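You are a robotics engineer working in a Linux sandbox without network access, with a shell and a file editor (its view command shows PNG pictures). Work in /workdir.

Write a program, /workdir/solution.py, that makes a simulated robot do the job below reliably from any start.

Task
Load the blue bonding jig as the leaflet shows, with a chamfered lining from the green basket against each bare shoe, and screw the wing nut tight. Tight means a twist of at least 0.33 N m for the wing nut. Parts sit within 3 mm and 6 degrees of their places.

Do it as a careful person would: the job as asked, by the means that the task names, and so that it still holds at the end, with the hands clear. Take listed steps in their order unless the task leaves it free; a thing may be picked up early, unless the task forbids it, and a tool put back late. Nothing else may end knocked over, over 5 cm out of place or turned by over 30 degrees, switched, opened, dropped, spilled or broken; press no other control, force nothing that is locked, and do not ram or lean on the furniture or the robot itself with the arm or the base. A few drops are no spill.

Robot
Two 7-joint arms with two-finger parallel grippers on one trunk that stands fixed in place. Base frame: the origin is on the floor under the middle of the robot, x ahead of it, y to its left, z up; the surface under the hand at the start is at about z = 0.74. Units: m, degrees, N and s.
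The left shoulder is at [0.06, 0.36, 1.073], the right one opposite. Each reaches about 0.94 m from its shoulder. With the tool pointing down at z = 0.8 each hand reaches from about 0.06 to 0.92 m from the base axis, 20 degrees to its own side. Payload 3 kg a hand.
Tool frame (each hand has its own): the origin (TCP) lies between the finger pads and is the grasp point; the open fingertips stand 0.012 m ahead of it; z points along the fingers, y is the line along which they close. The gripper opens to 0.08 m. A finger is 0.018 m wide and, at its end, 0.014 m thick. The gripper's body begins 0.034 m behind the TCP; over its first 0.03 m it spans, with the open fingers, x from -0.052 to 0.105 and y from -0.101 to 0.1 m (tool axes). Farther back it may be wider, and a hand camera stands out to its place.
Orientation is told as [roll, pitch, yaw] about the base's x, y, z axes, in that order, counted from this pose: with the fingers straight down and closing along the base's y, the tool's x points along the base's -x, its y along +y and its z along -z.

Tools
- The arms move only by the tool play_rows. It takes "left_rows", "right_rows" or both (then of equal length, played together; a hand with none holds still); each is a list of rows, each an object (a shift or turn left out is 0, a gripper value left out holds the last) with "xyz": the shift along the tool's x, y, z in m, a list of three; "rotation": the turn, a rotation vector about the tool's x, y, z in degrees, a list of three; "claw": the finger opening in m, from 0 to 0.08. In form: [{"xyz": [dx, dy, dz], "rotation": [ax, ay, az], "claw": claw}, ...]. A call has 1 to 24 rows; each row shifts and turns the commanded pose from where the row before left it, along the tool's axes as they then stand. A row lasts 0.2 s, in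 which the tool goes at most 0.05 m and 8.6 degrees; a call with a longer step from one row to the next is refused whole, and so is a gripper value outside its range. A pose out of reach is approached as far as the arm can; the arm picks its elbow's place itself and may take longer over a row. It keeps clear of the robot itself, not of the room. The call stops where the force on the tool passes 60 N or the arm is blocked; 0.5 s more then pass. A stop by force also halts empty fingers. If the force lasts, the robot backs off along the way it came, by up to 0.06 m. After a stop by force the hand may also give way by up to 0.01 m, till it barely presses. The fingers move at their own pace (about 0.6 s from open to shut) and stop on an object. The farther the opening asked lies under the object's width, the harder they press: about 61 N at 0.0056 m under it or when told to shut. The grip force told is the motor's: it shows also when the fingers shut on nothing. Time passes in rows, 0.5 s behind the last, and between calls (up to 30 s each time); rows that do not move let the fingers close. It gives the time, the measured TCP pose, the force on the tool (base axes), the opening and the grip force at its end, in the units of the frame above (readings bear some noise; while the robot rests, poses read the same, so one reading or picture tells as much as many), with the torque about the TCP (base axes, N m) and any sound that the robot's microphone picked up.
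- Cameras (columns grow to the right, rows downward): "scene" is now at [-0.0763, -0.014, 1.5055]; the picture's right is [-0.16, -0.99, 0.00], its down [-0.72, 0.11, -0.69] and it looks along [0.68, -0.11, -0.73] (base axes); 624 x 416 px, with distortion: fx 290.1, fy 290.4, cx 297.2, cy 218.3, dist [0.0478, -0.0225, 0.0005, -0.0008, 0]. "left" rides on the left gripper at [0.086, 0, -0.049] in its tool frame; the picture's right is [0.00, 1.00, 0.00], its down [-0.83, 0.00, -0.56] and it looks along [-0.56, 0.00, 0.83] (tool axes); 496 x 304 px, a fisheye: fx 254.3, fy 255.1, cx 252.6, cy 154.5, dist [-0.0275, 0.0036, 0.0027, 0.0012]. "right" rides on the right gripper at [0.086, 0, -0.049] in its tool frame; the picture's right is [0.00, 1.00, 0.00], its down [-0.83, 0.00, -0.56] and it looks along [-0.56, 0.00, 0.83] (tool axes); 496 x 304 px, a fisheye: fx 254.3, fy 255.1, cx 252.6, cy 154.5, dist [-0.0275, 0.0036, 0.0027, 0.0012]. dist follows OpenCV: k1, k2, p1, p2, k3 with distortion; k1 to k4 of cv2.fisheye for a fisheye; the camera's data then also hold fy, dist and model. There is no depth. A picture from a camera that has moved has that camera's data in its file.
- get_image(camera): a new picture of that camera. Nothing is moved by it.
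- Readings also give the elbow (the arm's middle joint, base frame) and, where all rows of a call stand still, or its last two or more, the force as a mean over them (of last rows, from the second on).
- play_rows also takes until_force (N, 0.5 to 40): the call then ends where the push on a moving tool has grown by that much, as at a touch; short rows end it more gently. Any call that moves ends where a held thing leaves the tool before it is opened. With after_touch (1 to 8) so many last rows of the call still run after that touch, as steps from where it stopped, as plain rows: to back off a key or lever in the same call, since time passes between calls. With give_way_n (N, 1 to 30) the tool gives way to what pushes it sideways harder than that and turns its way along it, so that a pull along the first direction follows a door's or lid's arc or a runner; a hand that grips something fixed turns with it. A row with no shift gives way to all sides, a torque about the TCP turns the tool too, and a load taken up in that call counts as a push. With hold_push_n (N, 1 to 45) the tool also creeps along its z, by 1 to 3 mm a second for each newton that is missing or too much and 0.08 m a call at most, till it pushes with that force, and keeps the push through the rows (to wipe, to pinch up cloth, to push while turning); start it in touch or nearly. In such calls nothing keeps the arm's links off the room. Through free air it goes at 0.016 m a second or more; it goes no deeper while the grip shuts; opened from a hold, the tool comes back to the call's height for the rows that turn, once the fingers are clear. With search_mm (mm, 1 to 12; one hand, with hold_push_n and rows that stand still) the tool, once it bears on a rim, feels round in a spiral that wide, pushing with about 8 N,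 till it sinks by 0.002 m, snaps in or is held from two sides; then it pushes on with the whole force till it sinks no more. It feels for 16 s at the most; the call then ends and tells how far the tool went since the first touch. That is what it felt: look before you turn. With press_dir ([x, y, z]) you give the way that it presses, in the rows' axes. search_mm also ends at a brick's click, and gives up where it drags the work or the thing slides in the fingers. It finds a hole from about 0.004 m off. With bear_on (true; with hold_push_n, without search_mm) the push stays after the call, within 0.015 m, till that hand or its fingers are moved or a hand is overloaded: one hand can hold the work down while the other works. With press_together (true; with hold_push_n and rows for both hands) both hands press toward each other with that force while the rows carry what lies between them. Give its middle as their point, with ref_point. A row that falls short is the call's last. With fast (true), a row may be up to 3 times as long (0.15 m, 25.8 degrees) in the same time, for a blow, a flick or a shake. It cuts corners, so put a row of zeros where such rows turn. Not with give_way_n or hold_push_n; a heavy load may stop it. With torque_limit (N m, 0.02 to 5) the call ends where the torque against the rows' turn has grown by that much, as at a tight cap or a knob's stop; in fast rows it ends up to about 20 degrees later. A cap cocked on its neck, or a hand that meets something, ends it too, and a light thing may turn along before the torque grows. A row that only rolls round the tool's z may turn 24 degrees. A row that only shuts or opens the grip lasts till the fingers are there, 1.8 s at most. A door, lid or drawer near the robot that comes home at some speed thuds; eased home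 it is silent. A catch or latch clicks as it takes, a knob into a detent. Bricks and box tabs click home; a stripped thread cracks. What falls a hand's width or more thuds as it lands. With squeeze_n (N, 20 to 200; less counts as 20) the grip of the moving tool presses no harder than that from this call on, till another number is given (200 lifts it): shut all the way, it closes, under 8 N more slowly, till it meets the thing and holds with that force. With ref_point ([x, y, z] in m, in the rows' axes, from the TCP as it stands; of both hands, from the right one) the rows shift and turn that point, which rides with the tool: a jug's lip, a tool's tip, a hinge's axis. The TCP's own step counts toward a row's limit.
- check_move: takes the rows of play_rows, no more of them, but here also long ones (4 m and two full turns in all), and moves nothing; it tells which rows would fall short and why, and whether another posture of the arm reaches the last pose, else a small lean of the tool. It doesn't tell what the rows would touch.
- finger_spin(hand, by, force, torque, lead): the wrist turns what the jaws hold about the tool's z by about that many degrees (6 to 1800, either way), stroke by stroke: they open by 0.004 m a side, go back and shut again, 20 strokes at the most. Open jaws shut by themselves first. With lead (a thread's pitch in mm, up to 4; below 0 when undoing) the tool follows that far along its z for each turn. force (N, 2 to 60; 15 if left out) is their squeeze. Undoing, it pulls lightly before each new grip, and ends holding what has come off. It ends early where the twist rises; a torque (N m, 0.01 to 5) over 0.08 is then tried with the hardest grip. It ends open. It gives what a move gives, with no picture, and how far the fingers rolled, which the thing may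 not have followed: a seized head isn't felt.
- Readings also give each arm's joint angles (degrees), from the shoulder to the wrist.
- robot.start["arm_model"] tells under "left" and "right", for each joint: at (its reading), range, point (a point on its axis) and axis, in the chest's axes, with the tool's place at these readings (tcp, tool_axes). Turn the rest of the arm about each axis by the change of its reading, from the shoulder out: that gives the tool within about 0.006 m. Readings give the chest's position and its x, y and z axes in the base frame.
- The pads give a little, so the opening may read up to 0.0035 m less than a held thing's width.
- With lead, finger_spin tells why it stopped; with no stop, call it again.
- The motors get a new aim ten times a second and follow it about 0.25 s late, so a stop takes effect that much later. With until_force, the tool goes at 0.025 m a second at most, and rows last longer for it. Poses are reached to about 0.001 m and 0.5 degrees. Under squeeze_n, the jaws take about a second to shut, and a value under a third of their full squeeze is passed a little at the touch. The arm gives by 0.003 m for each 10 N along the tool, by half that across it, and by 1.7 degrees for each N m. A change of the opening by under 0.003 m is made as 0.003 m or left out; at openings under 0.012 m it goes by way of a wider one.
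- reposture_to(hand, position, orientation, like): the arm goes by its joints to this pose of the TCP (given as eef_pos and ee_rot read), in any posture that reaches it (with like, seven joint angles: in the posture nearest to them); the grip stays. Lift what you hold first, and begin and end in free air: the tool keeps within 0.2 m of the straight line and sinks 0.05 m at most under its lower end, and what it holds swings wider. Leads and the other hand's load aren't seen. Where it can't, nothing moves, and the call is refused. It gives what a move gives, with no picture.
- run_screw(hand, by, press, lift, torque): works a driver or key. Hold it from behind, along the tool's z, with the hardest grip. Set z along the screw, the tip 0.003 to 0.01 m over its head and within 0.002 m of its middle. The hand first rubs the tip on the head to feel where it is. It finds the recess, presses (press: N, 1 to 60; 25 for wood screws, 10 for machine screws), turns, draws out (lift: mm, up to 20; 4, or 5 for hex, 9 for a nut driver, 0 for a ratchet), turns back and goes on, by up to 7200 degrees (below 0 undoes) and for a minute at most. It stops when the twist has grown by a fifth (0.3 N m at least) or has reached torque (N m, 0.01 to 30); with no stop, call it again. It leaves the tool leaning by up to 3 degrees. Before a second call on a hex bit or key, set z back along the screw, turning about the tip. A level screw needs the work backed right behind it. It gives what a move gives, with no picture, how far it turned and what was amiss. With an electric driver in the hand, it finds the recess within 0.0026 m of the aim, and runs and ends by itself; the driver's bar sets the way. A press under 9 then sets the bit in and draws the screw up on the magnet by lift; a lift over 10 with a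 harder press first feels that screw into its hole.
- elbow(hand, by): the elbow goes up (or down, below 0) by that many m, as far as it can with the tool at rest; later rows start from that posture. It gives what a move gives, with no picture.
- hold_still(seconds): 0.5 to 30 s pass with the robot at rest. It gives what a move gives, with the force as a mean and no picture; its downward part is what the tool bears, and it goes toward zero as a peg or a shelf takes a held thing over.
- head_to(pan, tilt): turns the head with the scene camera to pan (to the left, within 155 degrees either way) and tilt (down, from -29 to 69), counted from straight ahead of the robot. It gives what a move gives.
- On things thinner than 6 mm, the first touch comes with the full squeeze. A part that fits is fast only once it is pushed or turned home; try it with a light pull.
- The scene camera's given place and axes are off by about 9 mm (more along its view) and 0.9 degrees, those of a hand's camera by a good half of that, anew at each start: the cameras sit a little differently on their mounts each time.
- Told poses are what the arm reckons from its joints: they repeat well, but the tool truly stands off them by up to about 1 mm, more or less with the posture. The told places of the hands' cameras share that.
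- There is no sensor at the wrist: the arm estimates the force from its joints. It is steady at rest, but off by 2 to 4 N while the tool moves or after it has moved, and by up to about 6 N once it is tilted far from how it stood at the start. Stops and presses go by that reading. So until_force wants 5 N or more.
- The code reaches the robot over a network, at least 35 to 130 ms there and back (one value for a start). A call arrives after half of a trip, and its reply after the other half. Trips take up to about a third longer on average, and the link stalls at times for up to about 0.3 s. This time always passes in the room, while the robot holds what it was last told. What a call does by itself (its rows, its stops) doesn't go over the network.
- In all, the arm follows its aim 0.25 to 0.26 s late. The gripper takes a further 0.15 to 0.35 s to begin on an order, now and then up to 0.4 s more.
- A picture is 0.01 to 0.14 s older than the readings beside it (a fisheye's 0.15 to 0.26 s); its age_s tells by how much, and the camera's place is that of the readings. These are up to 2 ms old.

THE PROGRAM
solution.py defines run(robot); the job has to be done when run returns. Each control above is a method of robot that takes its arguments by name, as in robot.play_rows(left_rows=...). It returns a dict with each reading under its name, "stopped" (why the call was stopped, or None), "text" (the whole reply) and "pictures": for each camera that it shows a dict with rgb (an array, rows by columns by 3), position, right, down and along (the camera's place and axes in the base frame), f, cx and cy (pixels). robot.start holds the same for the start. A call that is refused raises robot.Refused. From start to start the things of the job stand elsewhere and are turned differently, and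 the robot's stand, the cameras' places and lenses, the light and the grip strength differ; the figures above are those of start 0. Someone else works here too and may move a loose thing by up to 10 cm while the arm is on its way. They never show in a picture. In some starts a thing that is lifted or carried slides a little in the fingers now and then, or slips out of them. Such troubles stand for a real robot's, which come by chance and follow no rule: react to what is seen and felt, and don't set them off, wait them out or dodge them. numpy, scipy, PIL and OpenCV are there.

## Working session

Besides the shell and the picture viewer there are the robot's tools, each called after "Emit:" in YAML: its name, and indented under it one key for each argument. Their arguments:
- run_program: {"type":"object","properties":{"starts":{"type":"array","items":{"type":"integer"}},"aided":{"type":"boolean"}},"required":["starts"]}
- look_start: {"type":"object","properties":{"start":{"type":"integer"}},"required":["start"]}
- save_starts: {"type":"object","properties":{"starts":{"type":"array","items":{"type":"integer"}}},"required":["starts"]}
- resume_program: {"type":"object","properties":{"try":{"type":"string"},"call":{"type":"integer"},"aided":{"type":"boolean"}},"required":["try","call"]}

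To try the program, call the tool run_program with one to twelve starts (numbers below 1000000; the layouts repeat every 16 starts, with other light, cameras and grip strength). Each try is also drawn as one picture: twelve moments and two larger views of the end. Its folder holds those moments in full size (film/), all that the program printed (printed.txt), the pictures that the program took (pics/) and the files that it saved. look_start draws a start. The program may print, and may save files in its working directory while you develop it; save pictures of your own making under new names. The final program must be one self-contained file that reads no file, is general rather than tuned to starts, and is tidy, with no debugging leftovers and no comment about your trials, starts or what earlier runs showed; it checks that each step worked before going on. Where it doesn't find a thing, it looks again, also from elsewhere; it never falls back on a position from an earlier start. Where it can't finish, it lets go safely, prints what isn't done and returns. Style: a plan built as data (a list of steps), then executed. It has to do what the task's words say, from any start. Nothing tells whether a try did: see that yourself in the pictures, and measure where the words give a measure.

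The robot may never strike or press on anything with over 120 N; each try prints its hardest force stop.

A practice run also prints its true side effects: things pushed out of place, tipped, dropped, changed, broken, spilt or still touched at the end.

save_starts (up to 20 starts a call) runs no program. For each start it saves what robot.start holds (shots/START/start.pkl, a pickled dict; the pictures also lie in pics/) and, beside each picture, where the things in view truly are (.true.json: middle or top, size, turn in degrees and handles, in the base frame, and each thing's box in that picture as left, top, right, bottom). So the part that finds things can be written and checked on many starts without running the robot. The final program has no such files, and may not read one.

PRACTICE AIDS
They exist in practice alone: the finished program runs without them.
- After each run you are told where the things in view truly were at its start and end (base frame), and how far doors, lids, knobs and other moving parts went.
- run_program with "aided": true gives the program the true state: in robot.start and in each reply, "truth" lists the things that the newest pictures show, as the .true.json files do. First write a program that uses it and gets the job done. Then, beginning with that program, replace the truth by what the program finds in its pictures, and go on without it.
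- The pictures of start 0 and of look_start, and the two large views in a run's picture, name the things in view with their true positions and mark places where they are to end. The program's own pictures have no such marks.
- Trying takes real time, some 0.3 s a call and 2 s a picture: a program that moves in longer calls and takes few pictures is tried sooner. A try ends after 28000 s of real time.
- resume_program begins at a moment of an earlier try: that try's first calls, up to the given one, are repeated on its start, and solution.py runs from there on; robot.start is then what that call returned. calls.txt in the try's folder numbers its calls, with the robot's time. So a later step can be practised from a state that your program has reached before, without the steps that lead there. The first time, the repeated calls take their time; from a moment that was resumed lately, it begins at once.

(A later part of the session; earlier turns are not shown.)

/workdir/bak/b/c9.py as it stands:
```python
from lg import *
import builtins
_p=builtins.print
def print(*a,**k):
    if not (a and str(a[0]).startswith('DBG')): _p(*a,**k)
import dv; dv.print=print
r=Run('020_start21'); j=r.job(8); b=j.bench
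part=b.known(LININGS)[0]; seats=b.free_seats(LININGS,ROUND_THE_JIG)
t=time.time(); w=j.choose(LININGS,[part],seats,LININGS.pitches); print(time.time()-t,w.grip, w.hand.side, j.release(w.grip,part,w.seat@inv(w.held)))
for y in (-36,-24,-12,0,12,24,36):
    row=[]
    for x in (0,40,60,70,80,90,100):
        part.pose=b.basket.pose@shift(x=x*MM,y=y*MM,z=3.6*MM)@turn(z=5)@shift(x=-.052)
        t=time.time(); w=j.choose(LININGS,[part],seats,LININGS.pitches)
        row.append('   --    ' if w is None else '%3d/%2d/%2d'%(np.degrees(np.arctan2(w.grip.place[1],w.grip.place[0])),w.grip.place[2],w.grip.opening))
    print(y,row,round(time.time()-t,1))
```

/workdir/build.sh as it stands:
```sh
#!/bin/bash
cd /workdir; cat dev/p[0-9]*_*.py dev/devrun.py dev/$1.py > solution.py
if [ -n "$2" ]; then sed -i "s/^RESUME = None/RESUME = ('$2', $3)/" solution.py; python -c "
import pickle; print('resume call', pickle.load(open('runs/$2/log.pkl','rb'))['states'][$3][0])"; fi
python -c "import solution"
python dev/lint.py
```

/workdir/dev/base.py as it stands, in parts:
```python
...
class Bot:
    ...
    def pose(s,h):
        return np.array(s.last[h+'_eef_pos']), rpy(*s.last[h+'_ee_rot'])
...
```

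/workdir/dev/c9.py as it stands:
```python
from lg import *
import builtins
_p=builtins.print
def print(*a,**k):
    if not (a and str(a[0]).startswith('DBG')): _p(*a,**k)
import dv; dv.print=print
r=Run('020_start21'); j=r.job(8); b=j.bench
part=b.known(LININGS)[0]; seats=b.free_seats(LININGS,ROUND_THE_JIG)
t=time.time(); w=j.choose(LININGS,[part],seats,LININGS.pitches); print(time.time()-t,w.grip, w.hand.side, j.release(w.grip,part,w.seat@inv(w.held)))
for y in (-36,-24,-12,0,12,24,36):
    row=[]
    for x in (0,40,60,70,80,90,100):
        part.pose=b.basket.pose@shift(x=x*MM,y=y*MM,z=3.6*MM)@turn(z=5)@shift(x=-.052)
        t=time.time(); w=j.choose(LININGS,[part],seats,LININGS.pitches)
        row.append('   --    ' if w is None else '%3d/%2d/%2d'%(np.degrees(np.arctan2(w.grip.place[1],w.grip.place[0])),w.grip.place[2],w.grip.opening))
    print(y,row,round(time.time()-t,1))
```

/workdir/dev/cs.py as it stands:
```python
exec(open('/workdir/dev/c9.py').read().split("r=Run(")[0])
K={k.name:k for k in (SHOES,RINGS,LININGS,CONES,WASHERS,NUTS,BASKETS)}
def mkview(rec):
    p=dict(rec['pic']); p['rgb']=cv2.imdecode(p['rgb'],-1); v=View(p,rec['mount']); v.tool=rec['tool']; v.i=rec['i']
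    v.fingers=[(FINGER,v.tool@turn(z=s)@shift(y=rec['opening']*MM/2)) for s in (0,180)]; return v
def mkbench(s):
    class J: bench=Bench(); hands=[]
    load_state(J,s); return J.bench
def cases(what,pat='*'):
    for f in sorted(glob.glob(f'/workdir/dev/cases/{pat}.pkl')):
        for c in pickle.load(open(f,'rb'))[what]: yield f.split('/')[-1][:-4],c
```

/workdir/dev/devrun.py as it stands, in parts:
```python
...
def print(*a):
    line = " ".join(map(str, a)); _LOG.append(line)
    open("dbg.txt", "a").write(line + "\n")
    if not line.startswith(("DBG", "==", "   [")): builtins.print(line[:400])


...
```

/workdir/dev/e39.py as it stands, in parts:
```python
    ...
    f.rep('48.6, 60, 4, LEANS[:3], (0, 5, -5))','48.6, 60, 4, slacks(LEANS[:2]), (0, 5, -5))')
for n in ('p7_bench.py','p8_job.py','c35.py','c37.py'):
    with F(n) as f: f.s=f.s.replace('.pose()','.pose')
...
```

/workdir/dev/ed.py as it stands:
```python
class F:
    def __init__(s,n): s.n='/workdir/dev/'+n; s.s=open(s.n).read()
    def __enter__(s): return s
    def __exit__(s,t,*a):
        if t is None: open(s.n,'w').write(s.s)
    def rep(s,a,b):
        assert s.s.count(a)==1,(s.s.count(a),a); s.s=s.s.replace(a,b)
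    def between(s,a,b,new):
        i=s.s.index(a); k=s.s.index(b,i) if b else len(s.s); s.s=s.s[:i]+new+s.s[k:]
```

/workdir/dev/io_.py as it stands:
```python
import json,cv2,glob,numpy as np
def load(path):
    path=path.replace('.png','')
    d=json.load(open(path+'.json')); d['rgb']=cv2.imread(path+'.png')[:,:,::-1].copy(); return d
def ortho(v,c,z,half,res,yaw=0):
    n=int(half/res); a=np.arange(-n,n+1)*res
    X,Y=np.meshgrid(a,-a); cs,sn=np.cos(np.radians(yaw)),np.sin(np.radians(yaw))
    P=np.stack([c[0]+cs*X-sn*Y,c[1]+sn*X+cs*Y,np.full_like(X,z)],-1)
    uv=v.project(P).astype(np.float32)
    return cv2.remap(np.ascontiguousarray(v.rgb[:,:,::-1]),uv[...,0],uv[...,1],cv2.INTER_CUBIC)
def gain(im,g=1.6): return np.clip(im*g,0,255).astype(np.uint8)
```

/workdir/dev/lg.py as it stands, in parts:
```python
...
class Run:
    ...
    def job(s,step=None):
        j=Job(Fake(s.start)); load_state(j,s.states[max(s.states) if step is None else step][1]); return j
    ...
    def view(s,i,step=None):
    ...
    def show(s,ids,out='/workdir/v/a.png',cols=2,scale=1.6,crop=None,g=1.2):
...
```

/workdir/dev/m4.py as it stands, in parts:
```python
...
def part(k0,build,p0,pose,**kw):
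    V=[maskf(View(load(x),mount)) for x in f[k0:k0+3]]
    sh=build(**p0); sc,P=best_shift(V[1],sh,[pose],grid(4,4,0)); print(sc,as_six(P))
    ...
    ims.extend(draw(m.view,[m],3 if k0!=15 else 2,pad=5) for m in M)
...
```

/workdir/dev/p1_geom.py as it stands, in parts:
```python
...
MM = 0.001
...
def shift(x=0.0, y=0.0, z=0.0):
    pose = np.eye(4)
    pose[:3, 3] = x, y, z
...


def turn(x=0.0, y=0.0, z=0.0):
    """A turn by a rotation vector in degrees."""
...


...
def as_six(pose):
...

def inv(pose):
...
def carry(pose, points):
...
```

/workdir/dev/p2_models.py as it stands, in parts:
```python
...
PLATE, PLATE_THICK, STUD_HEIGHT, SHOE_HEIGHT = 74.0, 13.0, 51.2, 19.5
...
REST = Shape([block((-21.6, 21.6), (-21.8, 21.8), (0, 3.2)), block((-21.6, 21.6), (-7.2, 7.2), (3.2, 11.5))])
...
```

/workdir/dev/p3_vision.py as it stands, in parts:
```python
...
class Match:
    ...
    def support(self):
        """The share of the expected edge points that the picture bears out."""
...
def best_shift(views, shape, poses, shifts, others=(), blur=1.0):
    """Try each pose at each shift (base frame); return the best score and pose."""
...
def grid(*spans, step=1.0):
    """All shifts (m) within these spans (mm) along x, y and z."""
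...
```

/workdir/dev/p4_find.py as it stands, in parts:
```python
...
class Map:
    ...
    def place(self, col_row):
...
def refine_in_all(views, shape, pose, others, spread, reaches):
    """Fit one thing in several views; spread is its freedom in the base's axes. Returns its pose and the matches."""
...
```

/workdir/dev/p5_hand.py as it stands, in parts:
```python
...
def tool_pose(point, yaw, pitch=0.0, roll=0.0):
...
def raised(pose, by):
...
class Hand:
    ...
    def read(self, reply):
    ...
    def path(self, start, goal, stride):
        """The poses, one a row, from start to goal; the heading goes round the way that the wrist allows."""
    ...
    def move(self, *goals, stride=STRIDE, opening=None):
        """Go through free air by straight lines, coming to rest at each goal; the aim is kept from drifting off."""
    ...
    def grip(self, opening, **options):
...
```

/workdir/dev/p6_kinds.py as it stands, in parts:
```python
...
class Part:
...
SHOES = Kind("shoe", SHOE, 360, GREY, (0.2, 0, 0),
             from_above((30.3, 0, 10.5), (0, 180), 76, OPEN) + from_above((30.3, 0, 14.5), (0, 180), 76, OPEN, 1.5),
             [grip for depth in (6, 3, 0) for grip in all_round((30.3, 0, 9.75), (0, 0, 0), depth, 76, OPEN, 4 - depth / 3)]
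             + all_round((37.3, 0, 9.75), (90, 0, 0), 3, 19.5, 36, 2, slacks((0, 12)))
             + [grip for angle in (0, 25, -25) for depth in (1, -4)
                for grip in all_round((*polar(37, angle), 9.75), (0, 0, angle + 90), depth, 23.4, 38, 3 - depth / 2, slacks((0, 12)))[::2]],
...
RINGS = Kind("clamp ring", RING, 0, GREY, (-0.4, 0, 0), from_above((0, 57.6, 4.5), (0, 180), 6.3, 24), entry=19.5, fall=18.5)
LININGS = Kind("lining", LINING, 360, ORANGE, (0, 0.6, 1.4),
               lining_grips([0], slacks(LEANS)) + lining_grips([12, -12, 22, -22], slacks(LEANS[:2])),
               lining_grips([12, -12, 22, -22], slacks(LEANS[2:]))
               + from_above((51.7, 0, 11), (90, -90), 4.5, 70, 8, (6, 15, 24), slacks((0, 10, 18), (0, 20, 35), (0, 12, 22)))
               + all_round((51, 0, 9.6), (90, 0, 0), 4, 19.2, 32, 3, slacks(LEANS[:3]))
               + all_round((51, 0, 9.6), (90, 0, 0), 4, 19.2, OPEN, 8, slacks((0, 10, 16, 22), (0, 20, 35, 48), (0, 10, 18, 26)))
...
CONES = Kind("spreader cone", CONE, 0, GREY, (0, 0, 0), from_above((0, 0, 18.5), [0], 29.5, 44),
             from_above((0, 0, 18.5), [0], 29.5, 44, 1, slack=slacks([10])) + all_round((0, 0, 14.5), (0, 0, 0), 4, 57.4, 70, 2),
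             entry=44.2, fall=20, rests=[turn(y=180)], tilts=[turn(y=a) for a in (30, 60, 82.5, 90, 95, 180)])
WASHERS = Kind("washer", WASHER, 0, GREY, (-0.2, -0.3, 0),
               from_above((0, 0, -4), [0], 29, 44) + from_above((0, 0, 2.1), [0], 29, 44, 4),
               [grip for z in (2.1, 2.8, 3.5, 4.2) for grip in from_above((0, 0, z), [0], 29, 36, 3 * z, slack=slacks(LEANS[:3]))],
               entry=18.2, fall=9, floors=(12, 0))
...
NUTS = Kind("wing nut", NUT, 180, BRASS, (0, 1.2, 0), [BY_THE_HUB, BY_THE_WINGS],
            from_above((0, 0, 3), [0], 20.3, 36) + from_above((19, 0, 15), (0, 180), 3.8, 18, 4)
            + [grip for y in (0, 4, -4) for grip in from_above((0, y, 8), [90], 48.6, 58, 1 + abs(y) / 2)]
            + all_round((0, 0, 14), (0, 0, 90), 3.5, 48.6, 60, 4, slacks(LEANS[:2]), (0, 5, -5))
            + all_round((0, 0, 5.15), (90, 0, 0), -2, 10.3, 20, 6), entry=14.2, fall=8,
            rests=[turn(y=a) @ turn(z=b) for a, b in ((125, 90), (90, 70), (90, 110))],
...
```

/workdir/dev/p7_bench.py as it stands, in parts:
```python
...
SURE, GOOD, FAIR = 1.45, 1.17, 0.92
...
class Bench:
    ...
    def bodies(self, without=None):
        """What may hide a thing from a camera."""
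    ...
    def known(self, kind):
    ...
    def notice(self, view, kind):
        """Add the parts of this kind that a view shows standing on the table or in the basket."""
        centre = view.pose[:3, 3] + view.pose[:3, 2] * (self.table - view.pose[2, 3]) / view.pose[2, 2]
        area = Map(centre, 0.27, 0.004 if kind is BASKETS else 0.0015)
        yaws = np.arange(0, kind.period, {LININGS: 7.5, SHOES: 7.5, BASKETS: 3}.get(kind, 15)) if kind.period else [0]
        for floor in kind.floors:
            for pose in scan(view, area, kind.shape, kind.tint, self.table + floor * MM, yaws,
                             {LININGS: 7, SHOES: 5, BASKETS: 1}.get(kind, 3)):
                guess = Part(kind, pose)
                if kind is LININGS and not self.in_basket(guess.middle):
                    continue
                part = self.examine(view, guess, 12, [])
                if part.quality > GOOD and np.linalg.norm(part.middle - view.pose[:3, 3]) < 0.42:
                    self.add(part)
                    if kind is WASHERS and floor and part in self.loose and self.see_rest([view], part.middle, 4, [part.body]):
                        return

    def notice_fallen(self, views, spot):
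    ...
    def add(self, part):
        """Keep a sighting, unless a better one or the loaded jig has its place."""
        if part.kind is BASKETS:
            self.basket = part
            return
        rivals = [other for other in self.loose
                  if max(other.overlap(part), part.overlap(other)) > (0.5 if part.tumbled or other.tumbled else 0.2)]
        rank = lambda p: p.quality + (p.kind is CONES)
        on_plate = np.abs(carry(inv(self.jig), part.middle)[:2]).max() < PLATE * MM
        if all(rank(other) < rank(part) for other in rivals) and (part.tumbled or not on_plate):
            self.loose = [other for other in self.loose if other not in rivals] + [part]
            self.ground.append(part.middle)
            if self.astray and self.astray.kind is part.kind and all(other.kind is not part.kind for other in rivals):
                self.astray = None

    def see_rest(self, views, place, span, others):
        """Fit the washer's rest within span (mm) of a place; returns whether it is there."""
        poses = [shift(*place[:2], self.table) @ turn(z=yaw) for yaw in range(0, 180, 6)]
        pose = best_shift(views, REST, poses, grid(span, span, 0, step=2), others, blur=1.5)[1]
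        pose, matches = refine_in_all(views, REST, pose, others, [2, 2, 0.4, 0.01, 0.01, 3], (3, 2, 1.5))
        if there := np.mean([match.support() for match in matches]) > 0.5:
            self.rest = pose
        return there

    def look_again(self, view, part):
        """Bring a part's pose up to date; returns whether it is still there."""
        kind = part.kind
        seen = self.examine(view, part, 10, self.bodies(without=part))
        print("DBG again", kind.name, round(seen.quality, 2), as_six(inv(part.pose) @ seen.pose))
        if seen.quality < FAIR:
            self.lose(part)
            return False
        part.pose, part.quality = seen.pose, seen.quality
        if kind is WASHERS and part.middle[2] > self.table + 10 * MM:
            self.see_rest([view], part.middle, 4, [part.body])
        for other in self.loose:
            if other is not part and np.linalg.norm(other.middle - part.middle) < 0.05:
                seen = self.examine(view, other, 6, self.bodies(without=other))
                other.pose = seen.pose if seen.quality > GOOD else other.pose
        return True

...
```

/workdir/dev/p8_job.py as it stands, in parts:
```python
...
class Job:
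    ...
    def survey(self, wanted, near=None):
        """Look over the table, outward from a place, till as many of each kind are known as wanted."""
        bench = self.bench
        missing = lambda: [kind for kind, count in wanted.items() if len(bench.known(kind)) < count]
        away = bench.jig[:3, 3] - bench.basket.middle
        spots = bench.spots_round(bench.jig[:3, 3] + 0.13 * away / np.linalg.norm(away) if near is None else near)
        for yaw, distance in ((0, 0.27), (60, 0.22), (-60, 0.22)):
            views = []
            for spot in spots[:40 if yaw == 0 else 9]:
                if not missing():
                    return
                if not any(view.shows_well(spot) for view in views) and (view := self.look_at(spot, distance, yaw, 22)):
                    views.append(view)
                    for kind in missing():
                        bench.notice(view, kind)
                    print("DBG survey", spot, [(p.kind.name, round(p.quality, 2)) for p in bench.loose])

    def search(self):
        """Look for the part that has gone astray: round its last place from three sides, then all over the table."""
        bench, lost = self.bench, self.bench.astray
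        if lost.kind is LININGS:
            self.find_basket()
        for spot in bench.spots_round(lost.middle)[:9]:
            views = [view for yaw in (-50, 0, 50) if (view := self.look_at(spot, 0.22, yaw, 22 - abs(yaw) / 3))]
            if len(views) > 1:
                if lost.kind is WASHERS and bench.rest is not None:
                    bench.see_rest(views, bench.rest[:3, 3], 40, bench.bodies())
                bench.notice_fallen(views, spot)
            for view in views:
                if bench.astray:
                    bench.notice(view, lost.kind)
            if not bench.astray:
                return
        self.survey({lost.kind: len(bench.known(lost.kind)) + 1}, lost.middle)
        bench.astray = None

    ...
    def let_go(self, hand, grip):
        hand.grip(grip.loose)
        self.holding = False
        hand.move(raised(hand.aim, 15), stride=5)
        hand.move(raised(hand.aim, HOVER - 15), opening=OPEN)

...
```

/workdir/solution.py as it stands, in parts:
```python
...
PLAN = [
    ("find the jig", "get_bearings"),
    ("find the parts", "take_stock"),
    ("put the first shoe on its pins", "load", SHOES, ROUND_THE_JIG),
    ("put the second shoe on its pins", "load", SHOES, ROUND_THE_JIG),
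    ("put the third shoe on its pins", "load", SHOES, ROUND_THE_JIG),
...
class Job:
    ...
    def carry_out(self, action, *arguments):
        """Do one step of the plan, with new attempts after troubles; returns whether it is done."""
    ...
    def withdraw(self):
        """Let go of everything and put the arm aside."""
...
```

```bash
cd /workdir/dev; export OMP_NUM_THREADS=1 OPENBLAS_NUM_THREADS=1; grep -B9 "DBG lowered 10.3625" ../runs/039_start57/dbg.txt | head -0; sed -n '/== step 7/,/== step 8/p' ../runs/039_start57/dbg.txt | grep choose; cat > c44.py <<'E'
exec(open('cs.py').read())
r=Run('039_start57'); b=r.job(8).bench
for i in range(124,131):
    n,kw,x=r.log[i]
    if n=='play_rows':
        roll,pitch,yaw=x['right_ee_rot']; P=tool_pose(x['right_eef_pos'],yaw,pitch,roll)
        print(i,len(kw['right_rows']),kw['right_rows'][-1].get('claw'),x['time'],as_six(inv(b.jig)@P@shift(z=.012))[:3],x['right_ee_rot'],x['right_ft_force'],x['right_moment'],x['right_grip_width'],x['right_grasp_force'])
print(r.log[128][2]['text'][:300])
r.show([125,131],scale=1.8)
E
python c44.py
```

```text
DBG choose 8.2 right [51.7   0.   12.25] 22 lean 0 0 18 12
124 10 None 228.2 [-50.95   0.06  40.99] [-0.1, 11.9, -85.1] [-0.9, -1.3, -0.9] [0.1, 0.05, -0.15] 0.0039 50.1
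126 2 None 230.1 [-52.37   0.77  34.53] [-0.1, 10.4, -85.2] [-1.3, -0.9, 0.9] [0.05, -0.07, 0.04] 0.0039 51.5
127 8 None 232.3 [-52.08   0.54  22.63] [-0.1, 10.4, -85.2] [0.2, -1.1, 3.4] [0.23, -0.04, 0.2] 0.0039 51.4
128 1 0.014 233.3 [-52.37   1.16  22.41] [-0.3, 9.9, -85.1] [0.4, 0.0, 1.8] [0.03, 0.12, 0.07] 0.0139 0.0
129 5 None 234.9 [-52.01   0.73  38.11] [-0.3, 9.9, -85.1] [-0.7, -1.1, 0.7] [0.09, -0.09, 0.09] 0.0076 0.0
130 3 0.08 236.7 [-52.     0.85  76.71] [-0.3, 10.0, -85.1] [-0.3, -0.7, 0.6] [0.1, 0.03, -0.03] 0.08 0.0
time: 233.3
left_eef_pos: [0.2993, 0.6595, 1.0807]
left_ee_rot: [0.0, 0.0, 50.0]
left_ft_force: [1.5, -0.7, 0.8]
left_mean force: [0.02, -0.02, 0.64]
left_moment: [0.08, 0.09, -0.1]
left_grip_width: 0.08
left_grasp_force: 0.0
left_joint angles: [-8.4, -38.1, -38.3, 145.4, -24.4, 68.1, 19.4]
left_elb
```

View /workdir/v/a.png

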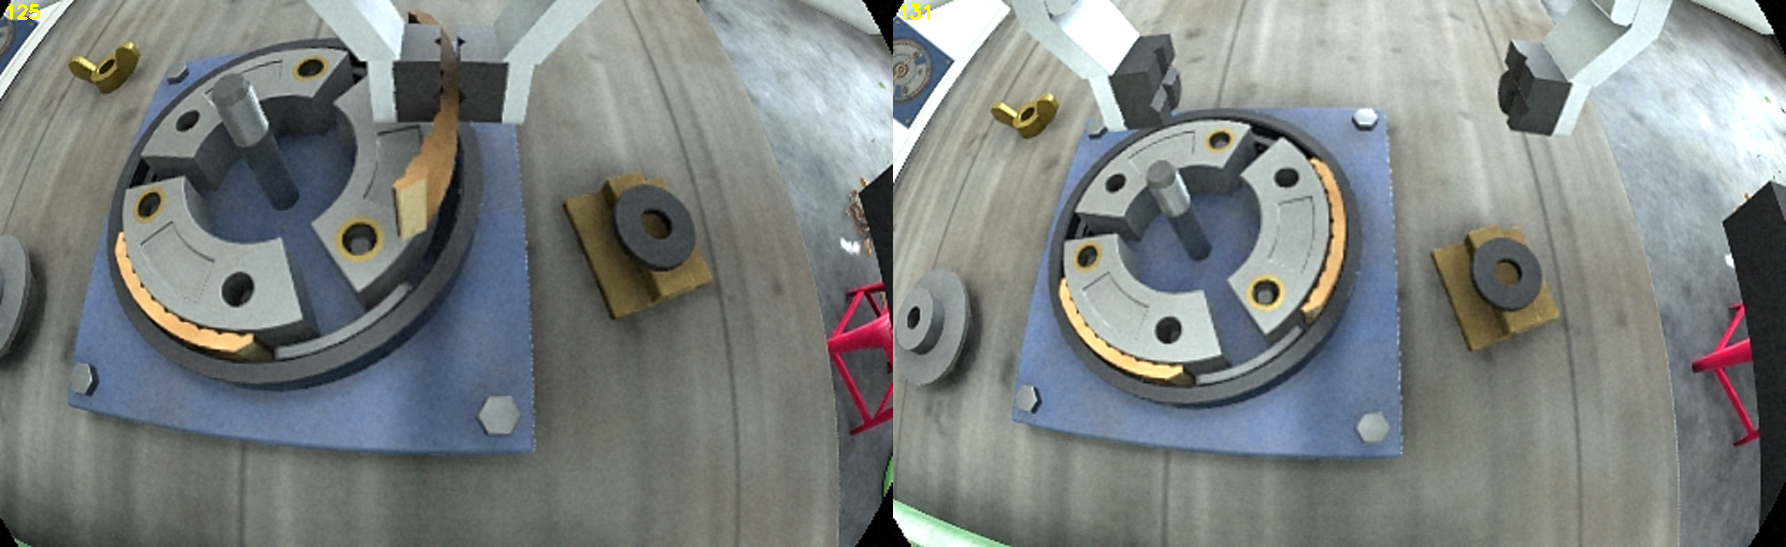

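```bash
cd /workdir/dev; export OMP_NUM_THREADS=1 OPENBLAS_NUM_THREADS=1; cat > c45.py <<'E'
# all sightings in the stock-taking pictures, classified by the final list
exec(open('cs.py').read())
import os
G=globals(); G['GOOD']=1.0
names=sorted(os.path.basename(p) for pat in ('028','030','039') for p in glob.glob(f'/workdir/runs/{pat}_*'))[int(sys.argv[1])::2]
for n in names:
    try: r=Run(n); j=r.job(2)
    except Exception as e: continue
    b=j.bench; true=[(p.kind,p.middle) for p in b.loose if not (n=='039_start53' and p.kind is CONES and p.quality<1.3)]
    if n=='039_start53': true.append((WASHERS,np.array([.422,-.005,.759])))
    lines=open(f'/workdir/runs/{n}/dbg.txt').read().split('== step 2')[0].splitlines()
    ids=[int(a.split('[')[1].split(']')[0]) for a,c in zip(lines,lines[1:]) if 'picture' in a and 'DBG survey' in c][1:3]
    for i in ids:
        v=r.view(i,2); seen=[]; b.add=seen.append; b.loose=[]
        for k in (SHOES,RINGS,CONES,WASHERS,NUTS): b.notice(v,k)
        for p in seen:
            near=min(true,key=lambda t:np.linalg.norm((t[1]-p.middle)[:2])); d=np.linalg.norm((near[1]-p.middle)[:2])/MM
            on=np.abs(carry(inv(b.jig), p.middle)[:2]).max() < PLATE * MM
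            rest=int(b.see_rest([v],p.middle,4,[p.body])) if p.kind is WASHERS else -1
            print(n,i,p.kind.name.split()[-1],'%.2f'%p.quality,'z%.0f'%((p.pose[2,3]-b.table)/MM),'jig' if on else near[0].name.split()[-1] if d<40 else 'none','%.0f'%d,rest,flush=True)
E
grep -n "import\|exec" c9.py dv.py | head; (timeout 570 python c45.py 0 > /tmp/s0.txt 2>&1 &); timeout 570 python c45.py 1 > /tmp/s1.txt 2>&1; sleep 5; wc -l /tmp/s?.txt; tail -3 /tmp/s1.txt
```

```text
c9.py:1:from lg import *
c9.py:2:import builtins
c9.py:6:import dv; dv.print=print
dv.py:1:import sys,json,glob,time,pickle,os
dv.py:2:for f in sorted(glob.glob('/workdir/dev/p[0-9]*_*.py')): exec(compile(open(f).read(),f,'exec'))
dv.py:3:from io_ import load,gain
dv.py:4:from mont import mont
  204 /tmp/s0.txt
  197 /tmp/s1.txt
  401 total
039_start60 19 shoe 1.56 z0 shoe 2 -1
039_start60 19 washer 1.78 z12 washer 2 1
039_start60 19 washer 1.46 z0 washer 4 1
```

```bash
cd /workdir/dev; cat > c46.py <<'E'
import collections,numpy as np
R=[l.split() for f in ('/tmp/s0.txt','/tmp/s1.txt') for l in open(f)]
D=collections.defaultdict(list)
for n,i,k,q,z,t,d,rest in R: D[k,z,t,rest].append(float(q))
for k in sorted(D): print(k,len(D[k]),np.percentile(D[k],[0,5,25,50,75,100]).round(2))
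P=collections.defaultdict(dict)
for n,i,k,q,z,t,d,rest in R: P[n,i,t][k]=max(P[n,i,t].get(k,0),float(q))
for k,v in P.items():
    if len(v)>1 or k[2] not in v: print(k,v)
E
python c46.py
```

```text
('cone', 'z-0', 'cone', '-1') 29 [1.24 1.26 1.37 1.43 1.49 1.62]
('cone', 'z-0', 'washer', '-1') 1 [1.21 1.21 1.21 1.21 1.21 1.21]
('cone', 'z0', 'cone', '-1') 6 [1.51 1.52 1.58 1.66 1.69 1.74]
('cone', 'z0', 'washer', '-1') 1 [1.23 1.23 1.23 1.23 1.23 1.23]
('nut', 'z-0', 'nut', '-1') 19 [1.42 1.44 1.53 1.75 1.85 1.95]
('nut', 'z0', 'nut', '-1') 16 [1.4  1.46 1.62 1.69 1.86 1.97]
('ring', 'z-0', 'ring', '-1') 20 [1.22 1.51 1.74 1.84 1.88 2.  ]
('ring', 'z0', 'none', '-1') 1 [1.96 1.96 1.96 1.96 1.96 1.96]
('ring', 'z0', 'ring', '-1') 22 [1.57 1.61 1.72 1.83 1.92 2.04]
('shoe', 'z-0', 'none', '-1') 1 [1.29 1.29 1.29 1.29 1.29 1.29]
('shoe', 'z-0', 'shoe', '-1') 18 [1.39 1.4  1.52 1.54 1.58 1.86]
('shoe', 'z0', 'none', '-1') 5 [1.54 1.54 1.56 1.57 1.59 1.65]
('shoe', 'z0', 'shoe', '-1') 117 [1.28 1.38 1.48 1.57 1.64 1.82]
('shoe', 'z19', 'shoe', '-1') 1 [1.45 1.45 1.45 1.45 1.45 1.45]
('shoe', 'z20', 'shoe', '-1') 6 [1.31 1.34 1.42 1.43 1.51 1.54]
('washer', 'z-0', 'cone', '0') 11 [1.18 1.18 1.21 1.29 1.36 1.47]
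('washer', 'z-0', 'cone', '1') 1 [1.28 1.28 1.28 1.28 1.28 1.28]
('washer', 'z0', 'cone', '0') 11 [1.18 1.18 1.22 1.25 1.34 1.42]
('washer', 'z0', 'cone', '1') 1 [1.21 1.21 1.21 1.21 1.21 1.21]
('washer', 'z0', 'none', '1') 1 [1.39 1.39 1.39 1.39 1.39 1.39]
('washer', 'z0', 'washer', '0') 2 [1.38 1.39 1.43 1.48 1.53 1.58]
('washer', 'z0', 'washer', '1') 36 [1.18 1.25 1.36 1.44 1.55 1.7 ]
('washer', 'z12', 'cone', '0') 31 [1.19 1.2  1.27 1.4  1.5  1.66]
('washer', 'z12', 'cone', '1') 4 [1.36 1.36 1.36 1.4  1.47 1.52]
('washer', 'z12', 'none', '1') 1 [1.8 1.8 1.8 1.8 1.8 1.8]
('washer', 'z12', 'shoe', '0') 1 [1.21 1.21 1.21 1.21 1.21 1.21]
('washer', 'z12', 'washer', '1') 38 [1.44 1.58 1.67 1.73 1.78 1.88]
('028_start21', '17', 'cone') {'cone': 1.74, 'washer': 1.51}
('028_start24', '17', 'cone') {'cone': 1.43, 'washer': 1.37}
('028_start31', '17', 'cone') {'cone': 1.29, 'washer': 1.19}
('028_start33', '17', 'cone') {'cone': 1.41, 'washer': 1.21}
('028_start37', '17', 'cone') {'cone': 1.7, 'washer': 1.54}
('028_start37', '17', 'washer') {'cone': 1.21, 'washer': 1.71}
('030_start39', '17', 'cone') {'cone': 1.24, 'washer': 1.24}
('030_start41', '17', 'cone') {'cone': 1.56, 'washer': 1.46}
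('030_start43', '17', 'cone') {'cone': 1.55, 'washer': 1.66}
('030_start45', '17', 'cone') {'cone': 1.4, 'washer': 1.3}
('030_start45', '19', 'cone') {'cone': 1.5, 'washer': 1.45}
('030_start47', '17', 'cone') {'cone': 1.37, 'washer': 1.28}
('039_start49', '17', 'cone') {'cone': 1.44, 'washer': 1.25}
('039_start49', '19', 'cone') {'cone': 1.4, 'washer': 1.26}
('039_start53', '21', 'cone') {'cone': 1.67, 'washer': 1.63}
('039_start53', '21', 'washer') {'cone': 1.23, 'washer': 1.73}
('039_start55', '17', 'cone') {'cone': 1.24, 'washer': 1.31}
('039_start55', '19', 'cone') {'cone': 1.31, 'washer': 1.41}
('039_start57', '17', 'cone') {'cone': 1.51, 'washer': 1.52}
('039_start59', '17', 'cone') {'cone': 1.43, 'washer': 1.37}
('028_start23', '17', 'cone') {'cone': 1.37, 'washer': 1.48}
('028_start26', '17', 'cone') {'cone': 1.33, 'washer': 1.2}
('028_start32', '17', 'none') {'shoe': 1.59, 'ring': 1.96}
('028_start32', '17', 'cone') {'cone': 1.62, 'washer': 1.44}
('028_start32', '19', 'none') {'shoe': 1.65, 'washer': 1.8}
('028_start32', '19', 'cone') {'cone': 1.34, 'washer': 1.36}
('028_start34', '17', 'cone') {'cone': 1.58, 'washer': 1.58}
('028_start36', '19', 'cone') {'cone': 1.55, 'washer': 1.61}
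('028_start38', '17', 'cone') {'cone': 1.44, 'washer': 1.41}
('030_start40', '17', 'cone') {'cone': 1.48, 'washer': 1.4}
('030_start42', '17', 'shoe') {'shoe': 1.63, 'washer': 1.21}
('030_start42', '17', 'cone') {'cone': 1.38, 'washer': 1.22}
('030_start46', '19', 'cone') {'cone': 1.45, 'washer': 1.5}
('030_start48', '17', 'cone') {'cone': 1.53, 'washer': 1.23}
('030_start48', '19', 'cone') {'cone': 1.34, 'washer': 1.36}
('039_start50', '17', 'cone') {'cone': 1.65, 'washer': 1.61}
('039_start52', '19', 'cone') {'cone': 1.49, 'washer': 1.61}
('039_start54', '17', 'cone') {'cone': 1.61, 'washer': 1.4}
('039_start56', '17', 'cone') {'cone': 1.48, 'washer': 1.43}
('039_start58', '17', 'cone') {'cone': 1.43, 'washer': 1.28}
```

```bash
cd /workdir/dev; cat > e1.py <<'E'
from ed import F
with F('p7_bench.py') as f:
    f.rep('''                    self.add(part)
                    if kind is WASHERS and floor and part in self.loose and self.see_rest([view], part.middle, 4, [part.body]):
                        return
''','''                    rest = self.rest_in([view], part.middle, 4, [part.body]) if kind is WASHERS and floor else None
                    part.quality += 0.3 * (rest is not None)
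                    self.add(part)
                    if rest is not None and part in self.loose:
                        self.rest = rest
                        return
''')
    f.between('''    def see_rest(self''','''    def look_again''','''    def rest_in(self, views, place, span, others, otherwise=None):
        """The pose of the washer's rest, if the views show it within span (mm) of a place."""
        poses = [shift(*place[:2], self.table) @ turn(z=yaw) for yaw in range(0, 180, 6)]
        pose = best_shift(views, REST, poses, grid(span, span, 0, step=2), others, blur=1.5)[1]
        pose, matches = refine_in_all(views, REST, pose, others, [2, 2, 0.4, 0.01, 0.01, 3], (3, 2, 1.5))
        return pose if np.mean([match.support() for match in matches]) > 0.52 else otherwise

''')
    f.rep("            self.see_rest([view], part.middle, 4, [part.body])","            self.rest = self.rest_in([view], part.middle, 4, [part.body], self.rest)")
    f.rep("rank = lambda p: p.quality + (p.kind is CONES)","rank = lambda p: p.quality + 0.45 * (p.kind is CONES)        # the cone's top looks like the washer")
with F('p8_job.py') as f:
    f.rep("bench.see_rest(views, bench.rest[:3, 3], 40, bench.bodies())","bench.rest = bench.rest_in(views, bench.rest[:3, 3], 40, bench.bodies(), bench.rest)")
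    f.rep('''[(p.kind.name, round(p.quality, 2)) for p in bench.loose])
''','''[(p.kind.name, round(p.quality, 2)) for p in bench.loose])
            if missing() and yaw == 0:      # a doubtful sighting may stand in the missing part's place
                bench.loose = [part for part in bench.loose if part.quality > SURE]
''')
    f.rep('''        if bench.astray:
            self.search()
        elif not bench.known(kind):
            self.survey({kind: 1}, bench.basket.middle if kind is LININGS else None)
''','''        if not bench.astray and not bench.known(kind):
            self.survey({kind: 1}, bench.basket.middle if kind is LININGS else None)
            if not bench.known(kind):
                bench.astray = Part(kind, bench.basket.pose if kind is LININGS else bench.jig)
        if bench.astray:
            self.search()
''')
    f.rep("hand.move(raised(hand.aim, 15), stride=5)","hand.move(raised(hand.aim, 15), stride=5, opening=grip.loose)")
E
python e1.py; cd ..; ./build.sh t3; grep -h "Trouble" -B3 -A4 runs/039_start{49,51}/dbg.txt | grep -v "^   \[" | cut -c1-170
```

```text
unused {'WING'}
DBG again lining 1.91 [-0.2   0.56 -0.   -0.    0.   -0.15]
DBG close 0.2 367 [-0.2  -0.12 -0.01 -0.    0.   -0.16]
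Trouble: the lining has moved.
DBG survey [0.52 0.16 0.74] [('spreader cone', 1.44), ('wing nut', 1.91), ('washer', 1.81), ('lining', 1.94), ('lining', 1.85)]
--
DBG again shoe 1.75 [ 0.17  1.59  0.07 -0.    0.   -0.16]
DBG close 0.01 504 [ 0.13 -0.15 -0.03  0.    0.    0.  ]
Trouble: the shoe has moved.
DBG fallen 1.61 [ 455. -147.  749.] 1; 1.58 [ 455. -147.  749.] 1; 0.73 [ 366. -234.  754.] 95;
```

```bash
cd /workdir/dev; cat > p0_doc.py <<'E'
"""Load the bonding jig: three shoes, the clamp ring, three linings, the spreader cone, the washer and the wing nut.

PLAN lists the steps and Job carries them out. Things are found by laying the edges of solid models on the edges in the
hand cameras' pictures. A part is looked at again before the grip, measured in the fingers, and checked on its seat;
one that has moved or fallen is searched for and taken anew.

Poses and points are in metres in the base frame; dimensions, margins and short ways are in mm; angles in degrees.
"""
E
cat > p9_run.py <<'E'


def run(robot):
    job, steps = Job(robot), list(PLAN)
    while steps and job.carry_out(*steps[0][1:]):
        print(f"Done: {steps.pop(0)[0]}.")
    job.withdraw()
    for words, *_ in steps:
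        print(f"Not done: {words}.")
E
cat > ../final.sh <<'E'
#!/bin/bash
cd /workdir; cat dev/p[0-9]*_*.py | grep -v 'print("DBG' > solution.py
python -c "import solution"; python dev/lint.py; wc solution.py; awk 'length>120' solution.py | wc -l
E
chmod +x ../final.sh; ../final.sh; cat lint.py; grep -n '.\{121,\}' p*.py | grep -v DBG
```

```text
unused {'WING'}
unused in Hand {'moment', 'force'}
  1979  12914 105273 solution.py
57
import ast,builtins,symtable,sys,re
src=open('/workdir/solution.py').read(); top=symtable.symtable(src,'s','exec')
defined={s.get_name() for s in top.get_symbols() if s.is_assigned() or s.is_imported()}; used=set()
def walk(t):
    for s in t.get_symbols():
        if s.is_referenced() and (s.is_global() or t is top): used.add(s.get_name())
    for c in t.get_children(): walk(c)
walk(top)
bad=used-defined-set(dir(builtins))
if bad: print('UNDEFINED',bad)
if defined-used-{'run'}: print('unused',defined-used-{'run'})
tree=ast.parse(src); attrs={n.attr for n in ast.walk(tree) if isinstance(n,ast.Attribute) and isinstance(n.ctx,ast.Load)}
for c in tree.body:
    if isinstance(c,ast.ClassDef):
        mine={f.name for f in c.body if isinstance(f,ast.FunctionDef)}|{n.attr for n in ast.walk(c) if isinstance(n,ast.Attribute) and isinstance(n.ctx,ast.Store)}|{n.id for s in c.body if not isinstance(s,ast.FunctionDef) for n in ast.walk(s) if isinstance(n,ast.Name) and isinstance(n.ctx,ast.Store)}
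        un={m for m in mine if m not in attrs and not m.startswith('__') and f'"{m}"' not in src}
        if un: print('unused in',c.name,un)
        miss={n.attr for n in ast.walk(c) if isinstance(n,ast.Attribute) and isinstance(n.value,ast.Name) and n.value.id=='self'}-mine
        if miss: print('MISSING in',c.name,miss)
p2_models.py:22:                       line(polar(50, -34.6), polar(51.8, -34.6)), line(polar(51.8, -34.6), polar(54.2, -29.3))], 0, 19.2)])
p4_find.py:130:    """The room over a piece of the table, with the edges of a hue that some views show there and no known body explains."""
p4_find.py:161:            for (z, y, x), way in zip(self.index(points) - [0, self.HALF, self.HALF], np.argmax(wanted @ self.WAYS.T, 1)):
p4_find.py:222:                             for view in views for _, finger in view.fingers], [1, 1, 2, 0.4, 0.4, 1], (8, 6, 4, 3, 2, 1.5))[0]
p5_hand.py:7:FINGER_BOXES = np.array([[(-9, 0, -4), (9, 14, 12)], [(-10, 6, -13), (10, 21, -4)], [(-10.5, 11, -36), (10.5, 26, -13)]])
p5_hand.py:126:        (stretch, bend), twist, across = self.posture(pose), abs(self.twist(pose)), -self.sign * self.bearing(pose[:3, 3])
p5_hand.py:150:        count = int(max(np.linalg.norm(way) / (stride * MM), (abs(swing) + np.linalg.norm(end_tilt - tilt)) / SWING)) + 1
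p6_kinds.py:8:    errors = np.array([(0, y, 0, a, 0, c) for a in both_ways(leans) for c in both_ways(twists) for y in both_ways(offsets)])
p6_kinds.py:34:    return [Grip(tool_pose((place + 6 * abs(np.sin(np.radians(pitch))) * UP) * MM, yaw, pitch) @ shift(z=-FINGERTIP * MM),
p6_kinds.py:40:    return [Grip(nudge([*place, *rotation]) @ turn(z=yaw) @ turn(y=pitch) @ shift(aside * MM, 0, (depth - FINGERTIP) * MM),
p6_kinds.py:100:        return np.array([3, 3, 3, 4, 4, 4] if self.tumbled else [3, 3, 0.4, 0.01, 0.01, 4 if self.kind.period else 0.01])
p6_kinds.py:113:    return [grip for angle in places for yaw in (90, -90) for z, opening, cost in ((11, 22, 0), (11.5, 12.5, 1.5), (14.5, 10, 4))
p6_kinds.py:115:                                   cost + abs(angle) * (0.06 if angle * yaw > 0 else 0.14), (0, 6, 12, 18, -6, -12, 24), slack)]
p6_kinds.py:120:             [grip for depth in (6, 3, 0) for grip in all_round((30.3, 0, 9.75), (0, 0, 0), depth, 76, OPEN, 4 - depth / 3)]
p6_kinds.py:123:                for grip in all_round((*polar(37, angle), 9.75), (0, 0, angle + 90), depth, 23.4, 38, 3 - depth / 2, slacks((0, 12)))[::2]],
p6_kinds.py:125:             rests=[turn(y=90), turn(y=-90)], tilts=[turn(y=a) for a in (30, -30, 37.5, -37.5, 90, -90, 105, -105, 180)])
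p6_kinds.py:126:RINGS = Kind("clamp ring", RING, 0, GREY, (-0.4, 0, 0), from_above((0, 57.6, 4.5), (0, 180), 6.3, 24), entry=19.5, fall=18.5)
p6_kinds.py:130:               + from_above((51.7, 0, 11), (90, -90), 4.5, 70, 8, (6, 15, 24), slacks((0, 10, 18), (0, 20, 35), (0, 12, 22)))
p6_kinds.py:132:               + all_round((51, 0, 9.6), (90, 0, 0), 4, 19.2, OPEN, 8, slacks((0, 10, 16, 22), (0, 20, 35, 48), (0, 10, 18, 26)))
p6_kinds.py:133:               + [grip for angle in (20, -20) for grip in all_round((*polar(51, angle), 9.6), (90, 0, 0), 2, 19.2, 32, 4, slacks(LEANS[:4]))]
p6_kinds.py:134:               + [grip for depth in (6, 3) for grip in all_round((43, 0, 9.6), (0, 0, 0), depth, 58.8, 68, 5 - depth / 3, slacks(LEANS[:3]))],
p6_kinds.py:135:               entry=19.5, fall=11.5, floors=(BASKET_FLOOR,), lookalikes=[turn(z=along_arc) for along_arc in np.arange(-18, 19, 1.5)],
p6_kinds.py:139:             from_above((0, 0, 18.5), [0], 29.5, 44, 1, slack=slacks([10])) + all_round((0, 0, 14.5), (0, 0, 0), 4, 57.4, 70, 2),
p6_kinds.py:143:               [grip for z in (2.1, 2.8, 3.5, 4.2) for grip in from_above((0, 0, z), [0], 29, 36, 3 * z, slack=slacks(LEANS[:3]))],
p7_bench.py:73:        at_rim = points + (eye - points) * np.clip((self.table + BASKET_HEIGHT * MM - heights) / (eye[2] - heights), 0, 1)
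p7_bench.py:74:        return np.mean(np.where(self.in_basket(points), ~self.in_basket(at_rim, RIM_INSIDE), self.in_basket(at_rim, RIM_OUTSIDE)))
p7_bench.py:84:        return [spot for spot in sorted(spots, key=lambda spot: np.linalg.norm(spot - place) + 0.1 * self.from_stud(spot))
p7_bench.py:90:        seats = [seat for seat in seats if all(misfit(kind, p.pose, seat)[0] > 15 for p in self.placed if p.kind is kind)]
p7_bench.py:95:        kind, hollows = part.kind, [carry(self.basket.pose, grid(100, 60, 0, step=20)), *(p.middle for p in self.known(RINGS))]
p7_bench.py:110:            yield [pose for pose in poses if abs(pose[0, 2]) < 0.6 and not any(np.allclose(pose[:3, :3], used[:3, :3]) for used in self.tilted)]
p7_bench.py:113:        """Pushes that give a part more room: for each its cost, a place behind the part for a fingertip, and the shift."""
p7_bench.py:143:        return over_table < 6 * MM or cKDTree(np.vstack([points for points, _ in self.clouds()])).query(cloud)[0].min() < 6 * MM
p7_bench.py:159:        support = lambda pose: np.mean([Match(v, v.pose, shape, pose, [*others, *v.fingers], 2.0).support() for v in views])
p7_bench.py:166:        part.quality = np.mean(sorted(self.judge(view, part, match, others) for view, match in zip(views, matches))[-2:])
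p7_bench.py:210:                places = [place for pose in poses for place in space.best_places(kind.shape, pose, 4 if len(poses) == 1 else 1)]
p7_bench.py:224:        """A part that is seen to lie on the bare floor, at just the tilt that it must have there; any other as it is."""
p7_bench.py:276:        pose, match = refine(view, *part.body, self.bodies(without=part), np.minimum(part.freedom, 1), (7, 5, 3, 2, 1.5))
p7_bench.py:307:            poses = [slid([0, 0, 0, sag, swing, twist], gripped) for sag in sags for swing in (0, -3, 3, -6, 6, -10, 10, -18, 18)]
p7_bench.py:312:            fits.append(fitted(best_turn([view], shape, pose, (4, 3, 2, 1), grid(1, 1, 1) @ tool[:3, :3].T, others), 0.05))
p7_bench.py:320:            turned = best_shift([view], NUT, [seat @ turn(z=a) for a in range(0, 180, 4)], grid(2, 2, 2), others, blur=1.5)[1]
p7_bench.py:326:            pose, match = refine(view, kind.shape, start, others, [1.5, 1.5, 1.5, 2, 2, 2 if kind.period else 0.01], (4, 3, 2, 1.5))
p8_job.py:41:                    and lowest(pose, BODY_BOXES) > bench.table + CLUTTER_HEIGHT and np.isfinite(crowding(pose, boxes, clouds)))
p8_job.py:46:        for detour, height in itertools.product(detours, bench.table + np.arange(0.06 if load is None else 0.044, 0.33, 0.009)):
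p8_job.py:77:        return cheapest(poses, lambda pose: crowding(pose, boxes, clouds) + 3 * self.bench.screened(target, (pose @ hand.camera)[:3, 3])
p8_job.py:216:        if lean(part.pose) > 10 and min(gap(raised(grasp, by), hand_boxes(grip.opening), part.cloud) for by in (0, 6, 12)) < 0.5:
p8_job.py:240:        """The cost of putting a held part on the easiest of the seats, and that seat; the wrist is now at this twist."""
p8_job.py:243:        ends = [(cost + weight * abs(hand.twist(seat @ grip.pose) - twist), seat) for cost, seat in ends if np.isfinite(cost)]
p8_job.py:251:            grasps = [(hand.strain(grasp) + cost, (part, grasp)) for part in parts for pose in part.kind.spun(part.pose) @ grip.pose
p8_job.py:260:                taking, taken = best_grasp(hand, grip) if any((seat @ grip.pose)[2, 2] < 0 for seat in seats) else (np.inf, None)
p8_job.py:267:            cost, option = cheapest([(1.5 * (hand is not self.active) + 1.5 * (not hand.calibrated) + grip.cost, (hand, grip))
p8_job.py:299:            options += [(cost + 0.1 * (pitch + abs(roll)) + hand.strain(start) + 3 * (hand is not self.active), (hand, start, push))
p8_job.py:307:            blocked = any(np.isinf(hand.strain(p, 8) + bench.table_cost(p, boxes)) or np.isinf(crowding(p, boxes, clouds)) for p in poses)
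p8_job.py:321:        """Bring a hand over a part that is still where it was seen; returns its way and whether that leads to the jig."""
p8_job.py:357:        """Feel whether the part is still in the fingers; if not, it lies somewhere on the way since it was last felt."""
p8_job.py:365:        self.travel(way.hand, raised(way.seat @ inv(way.held), height), load=carry(way.held, way.part.kind.shape.points))
p8_job.py:394:        """Lower a held part onto its seat, trying again a little aside if it catches; returns the tool's seated pose."""
p8_job.py:436:        """Check, from more sides if in doubt, that a part sits on its seat; one that is seen off it counts as loose again."""
```

```bash
cd /workdir; for d in runs/039_*; do grep "DBG stroke" $d/dbg.txt | tail -2 | cut -c11-100 | tr '\n' '|'; grep "DBG tight" $d/dbg.txt | cut -c10-40; done; cat runs/0{28,30,39}_*/dbg.txt | grep "^   \[.*\] \[" | sed 's/^   \[[0-9]*\] //' | cut -c1-110 | sed 's/[0-9.]\+/N/g' | sort | uniq -c | sort -rn | head
```

```text
 0.6 130 [ 3.  -3.2 -0.9] [ 0.14 -0.33  0.04] 20.4| 0.0 3 [ 2.4 -4.6 -0.8] [ 0.18 -0.15 -0.08] 20.4| 0.83 [   0.25   -0.48    0.77 
 0.9 37 [ 0.5 -0.4 -0.4] [ 0.09  0.13 -0.11] 19.2| 0.8 6 [ 2.2  0.9 -1.5] [ 0.26  0.03 -0.01] 19.7| 0.77 [  0.33   0.01   0.51   0
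 0.8 51 [-1.8 -0.7 -2.7] [-0.15 -0.09  0.3 ] 19.8| 0.6 2 [ 0.1 -2.1 -1.3] [-0.08  0.21  0.37] 19.8| 0.85 [  0.09   0.17   0.32  -0
 0.2 46 [ 0.5 -2.5  2.8] [ 0.27 -0.08 -0.18] 19.4| 0.0 2 [ 1.  -0.2  0.5] [0.29 0.07 0.12] 19.4| 0.81 [  0.08   0.2    0.39   0
 0.0 42 [ 1.4  0.5 -0.1] [0.07 0.05 0.06] 19.6| -0.1 2 [-0.5 -0.2 -1. ] [ 0.18 -0.07  0.17] 20.0| 0.76 [  0.34  -0.33   0.59  -0
 0.5 28 [0.8 0.8 0.7] [0.09 0.18 0.31] 19.4| 0.3 17 [2.7 2.6 0. ] [-0.26  0.62  0.44] 19.6| 0.81 [  0.09   0.04   0.37  -0
 -0.0 24 [-3.   0.2  2.1] [ 0.07 -0.33 -0.38] 18.5| -0.1 1 [-0.8  1.9  0.8] [ 0.19 -0.74 -0.25] 18.5| 0.81 [  0.22   0.09   0.52   1
 1.0 30 [ 0.6 -0.1  1.6] [ 0.21  0.16 -0.02] 19.8| 0.9 3 [ 0.1 -0.7  1.3] [0.03 0.19 0.19] 19.9| 0.83 [ -0.01  -0.01   0.51  -0
 -0.5 37 [ 3.8 -0.2  0.9] [-0.03  0.19 -0.04] 19.0| -0.6 7 [ 0.  -1.   1.5] [ 0.18 -0.33  0.13] 19.6| 0.79 [ -0.14   0.15   0.48   0
 2.1 117 [0.1 0.8 1.2] [-0.17  0.12 -0.23] 19.6| 1.6 2 [ 0.6 -1.1  1.9] [ 0.07  0.2  -0.16] 19.7| 0.8 [ 0.    0.34  0.35  0.76 -
 1.3 177 [-2.7 -1.4  1.9] [-0.06  0.09 -0.51] 19.7| 0.6 51 [ 3.  -0.4  0. ] [-0.23  0.61 -0.14] 19.7| 0.82 [ -0.07  -0.18   0.7    0
    130 ['stops so far: N, the hardest at N N']
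```

```bash
cd /workdir; for s in 60 56; do grep "torque grew" runs/039_start$s/dbg.txt | cut -c1-40; done; cat > solution.py <<'E'
import numpy as np
def run(robot):
    r = robot.start
    side = "right" if r["right_grip_width"] < 0.03 else "left"
    y0, m0 = r[side + "_ee_rot"][2], r[side + "_moment"][2]
    out, total = [], 0
    for step in [-1.0] * 8 + [-3] * 4 + [-10] * 2 + [3] * 10 + [1.5] * 12:
        r = robot.play_rows(**{side + "_rows": [{"rotation": [0, 0, step]}, {}]})
        total += step
        out.append("%g:%.1f/%.2f" % (total, y0 - r[side + "_ee_rot"][2], r[side + "_moment"][2]))
    print(m0, " ".join(out))
E
```

```text
   [246] stopped: stopped in row 4 (righ
DBG nut started 9.737197557381227 stoppe
   [305] stopped: stopped in row 23 (rig
   [309] stopped: stopped in row 22 (rig
   [273] stopped: stopped in row 4 (righ
   [275] stopped: stopped in row 3 (righ
```

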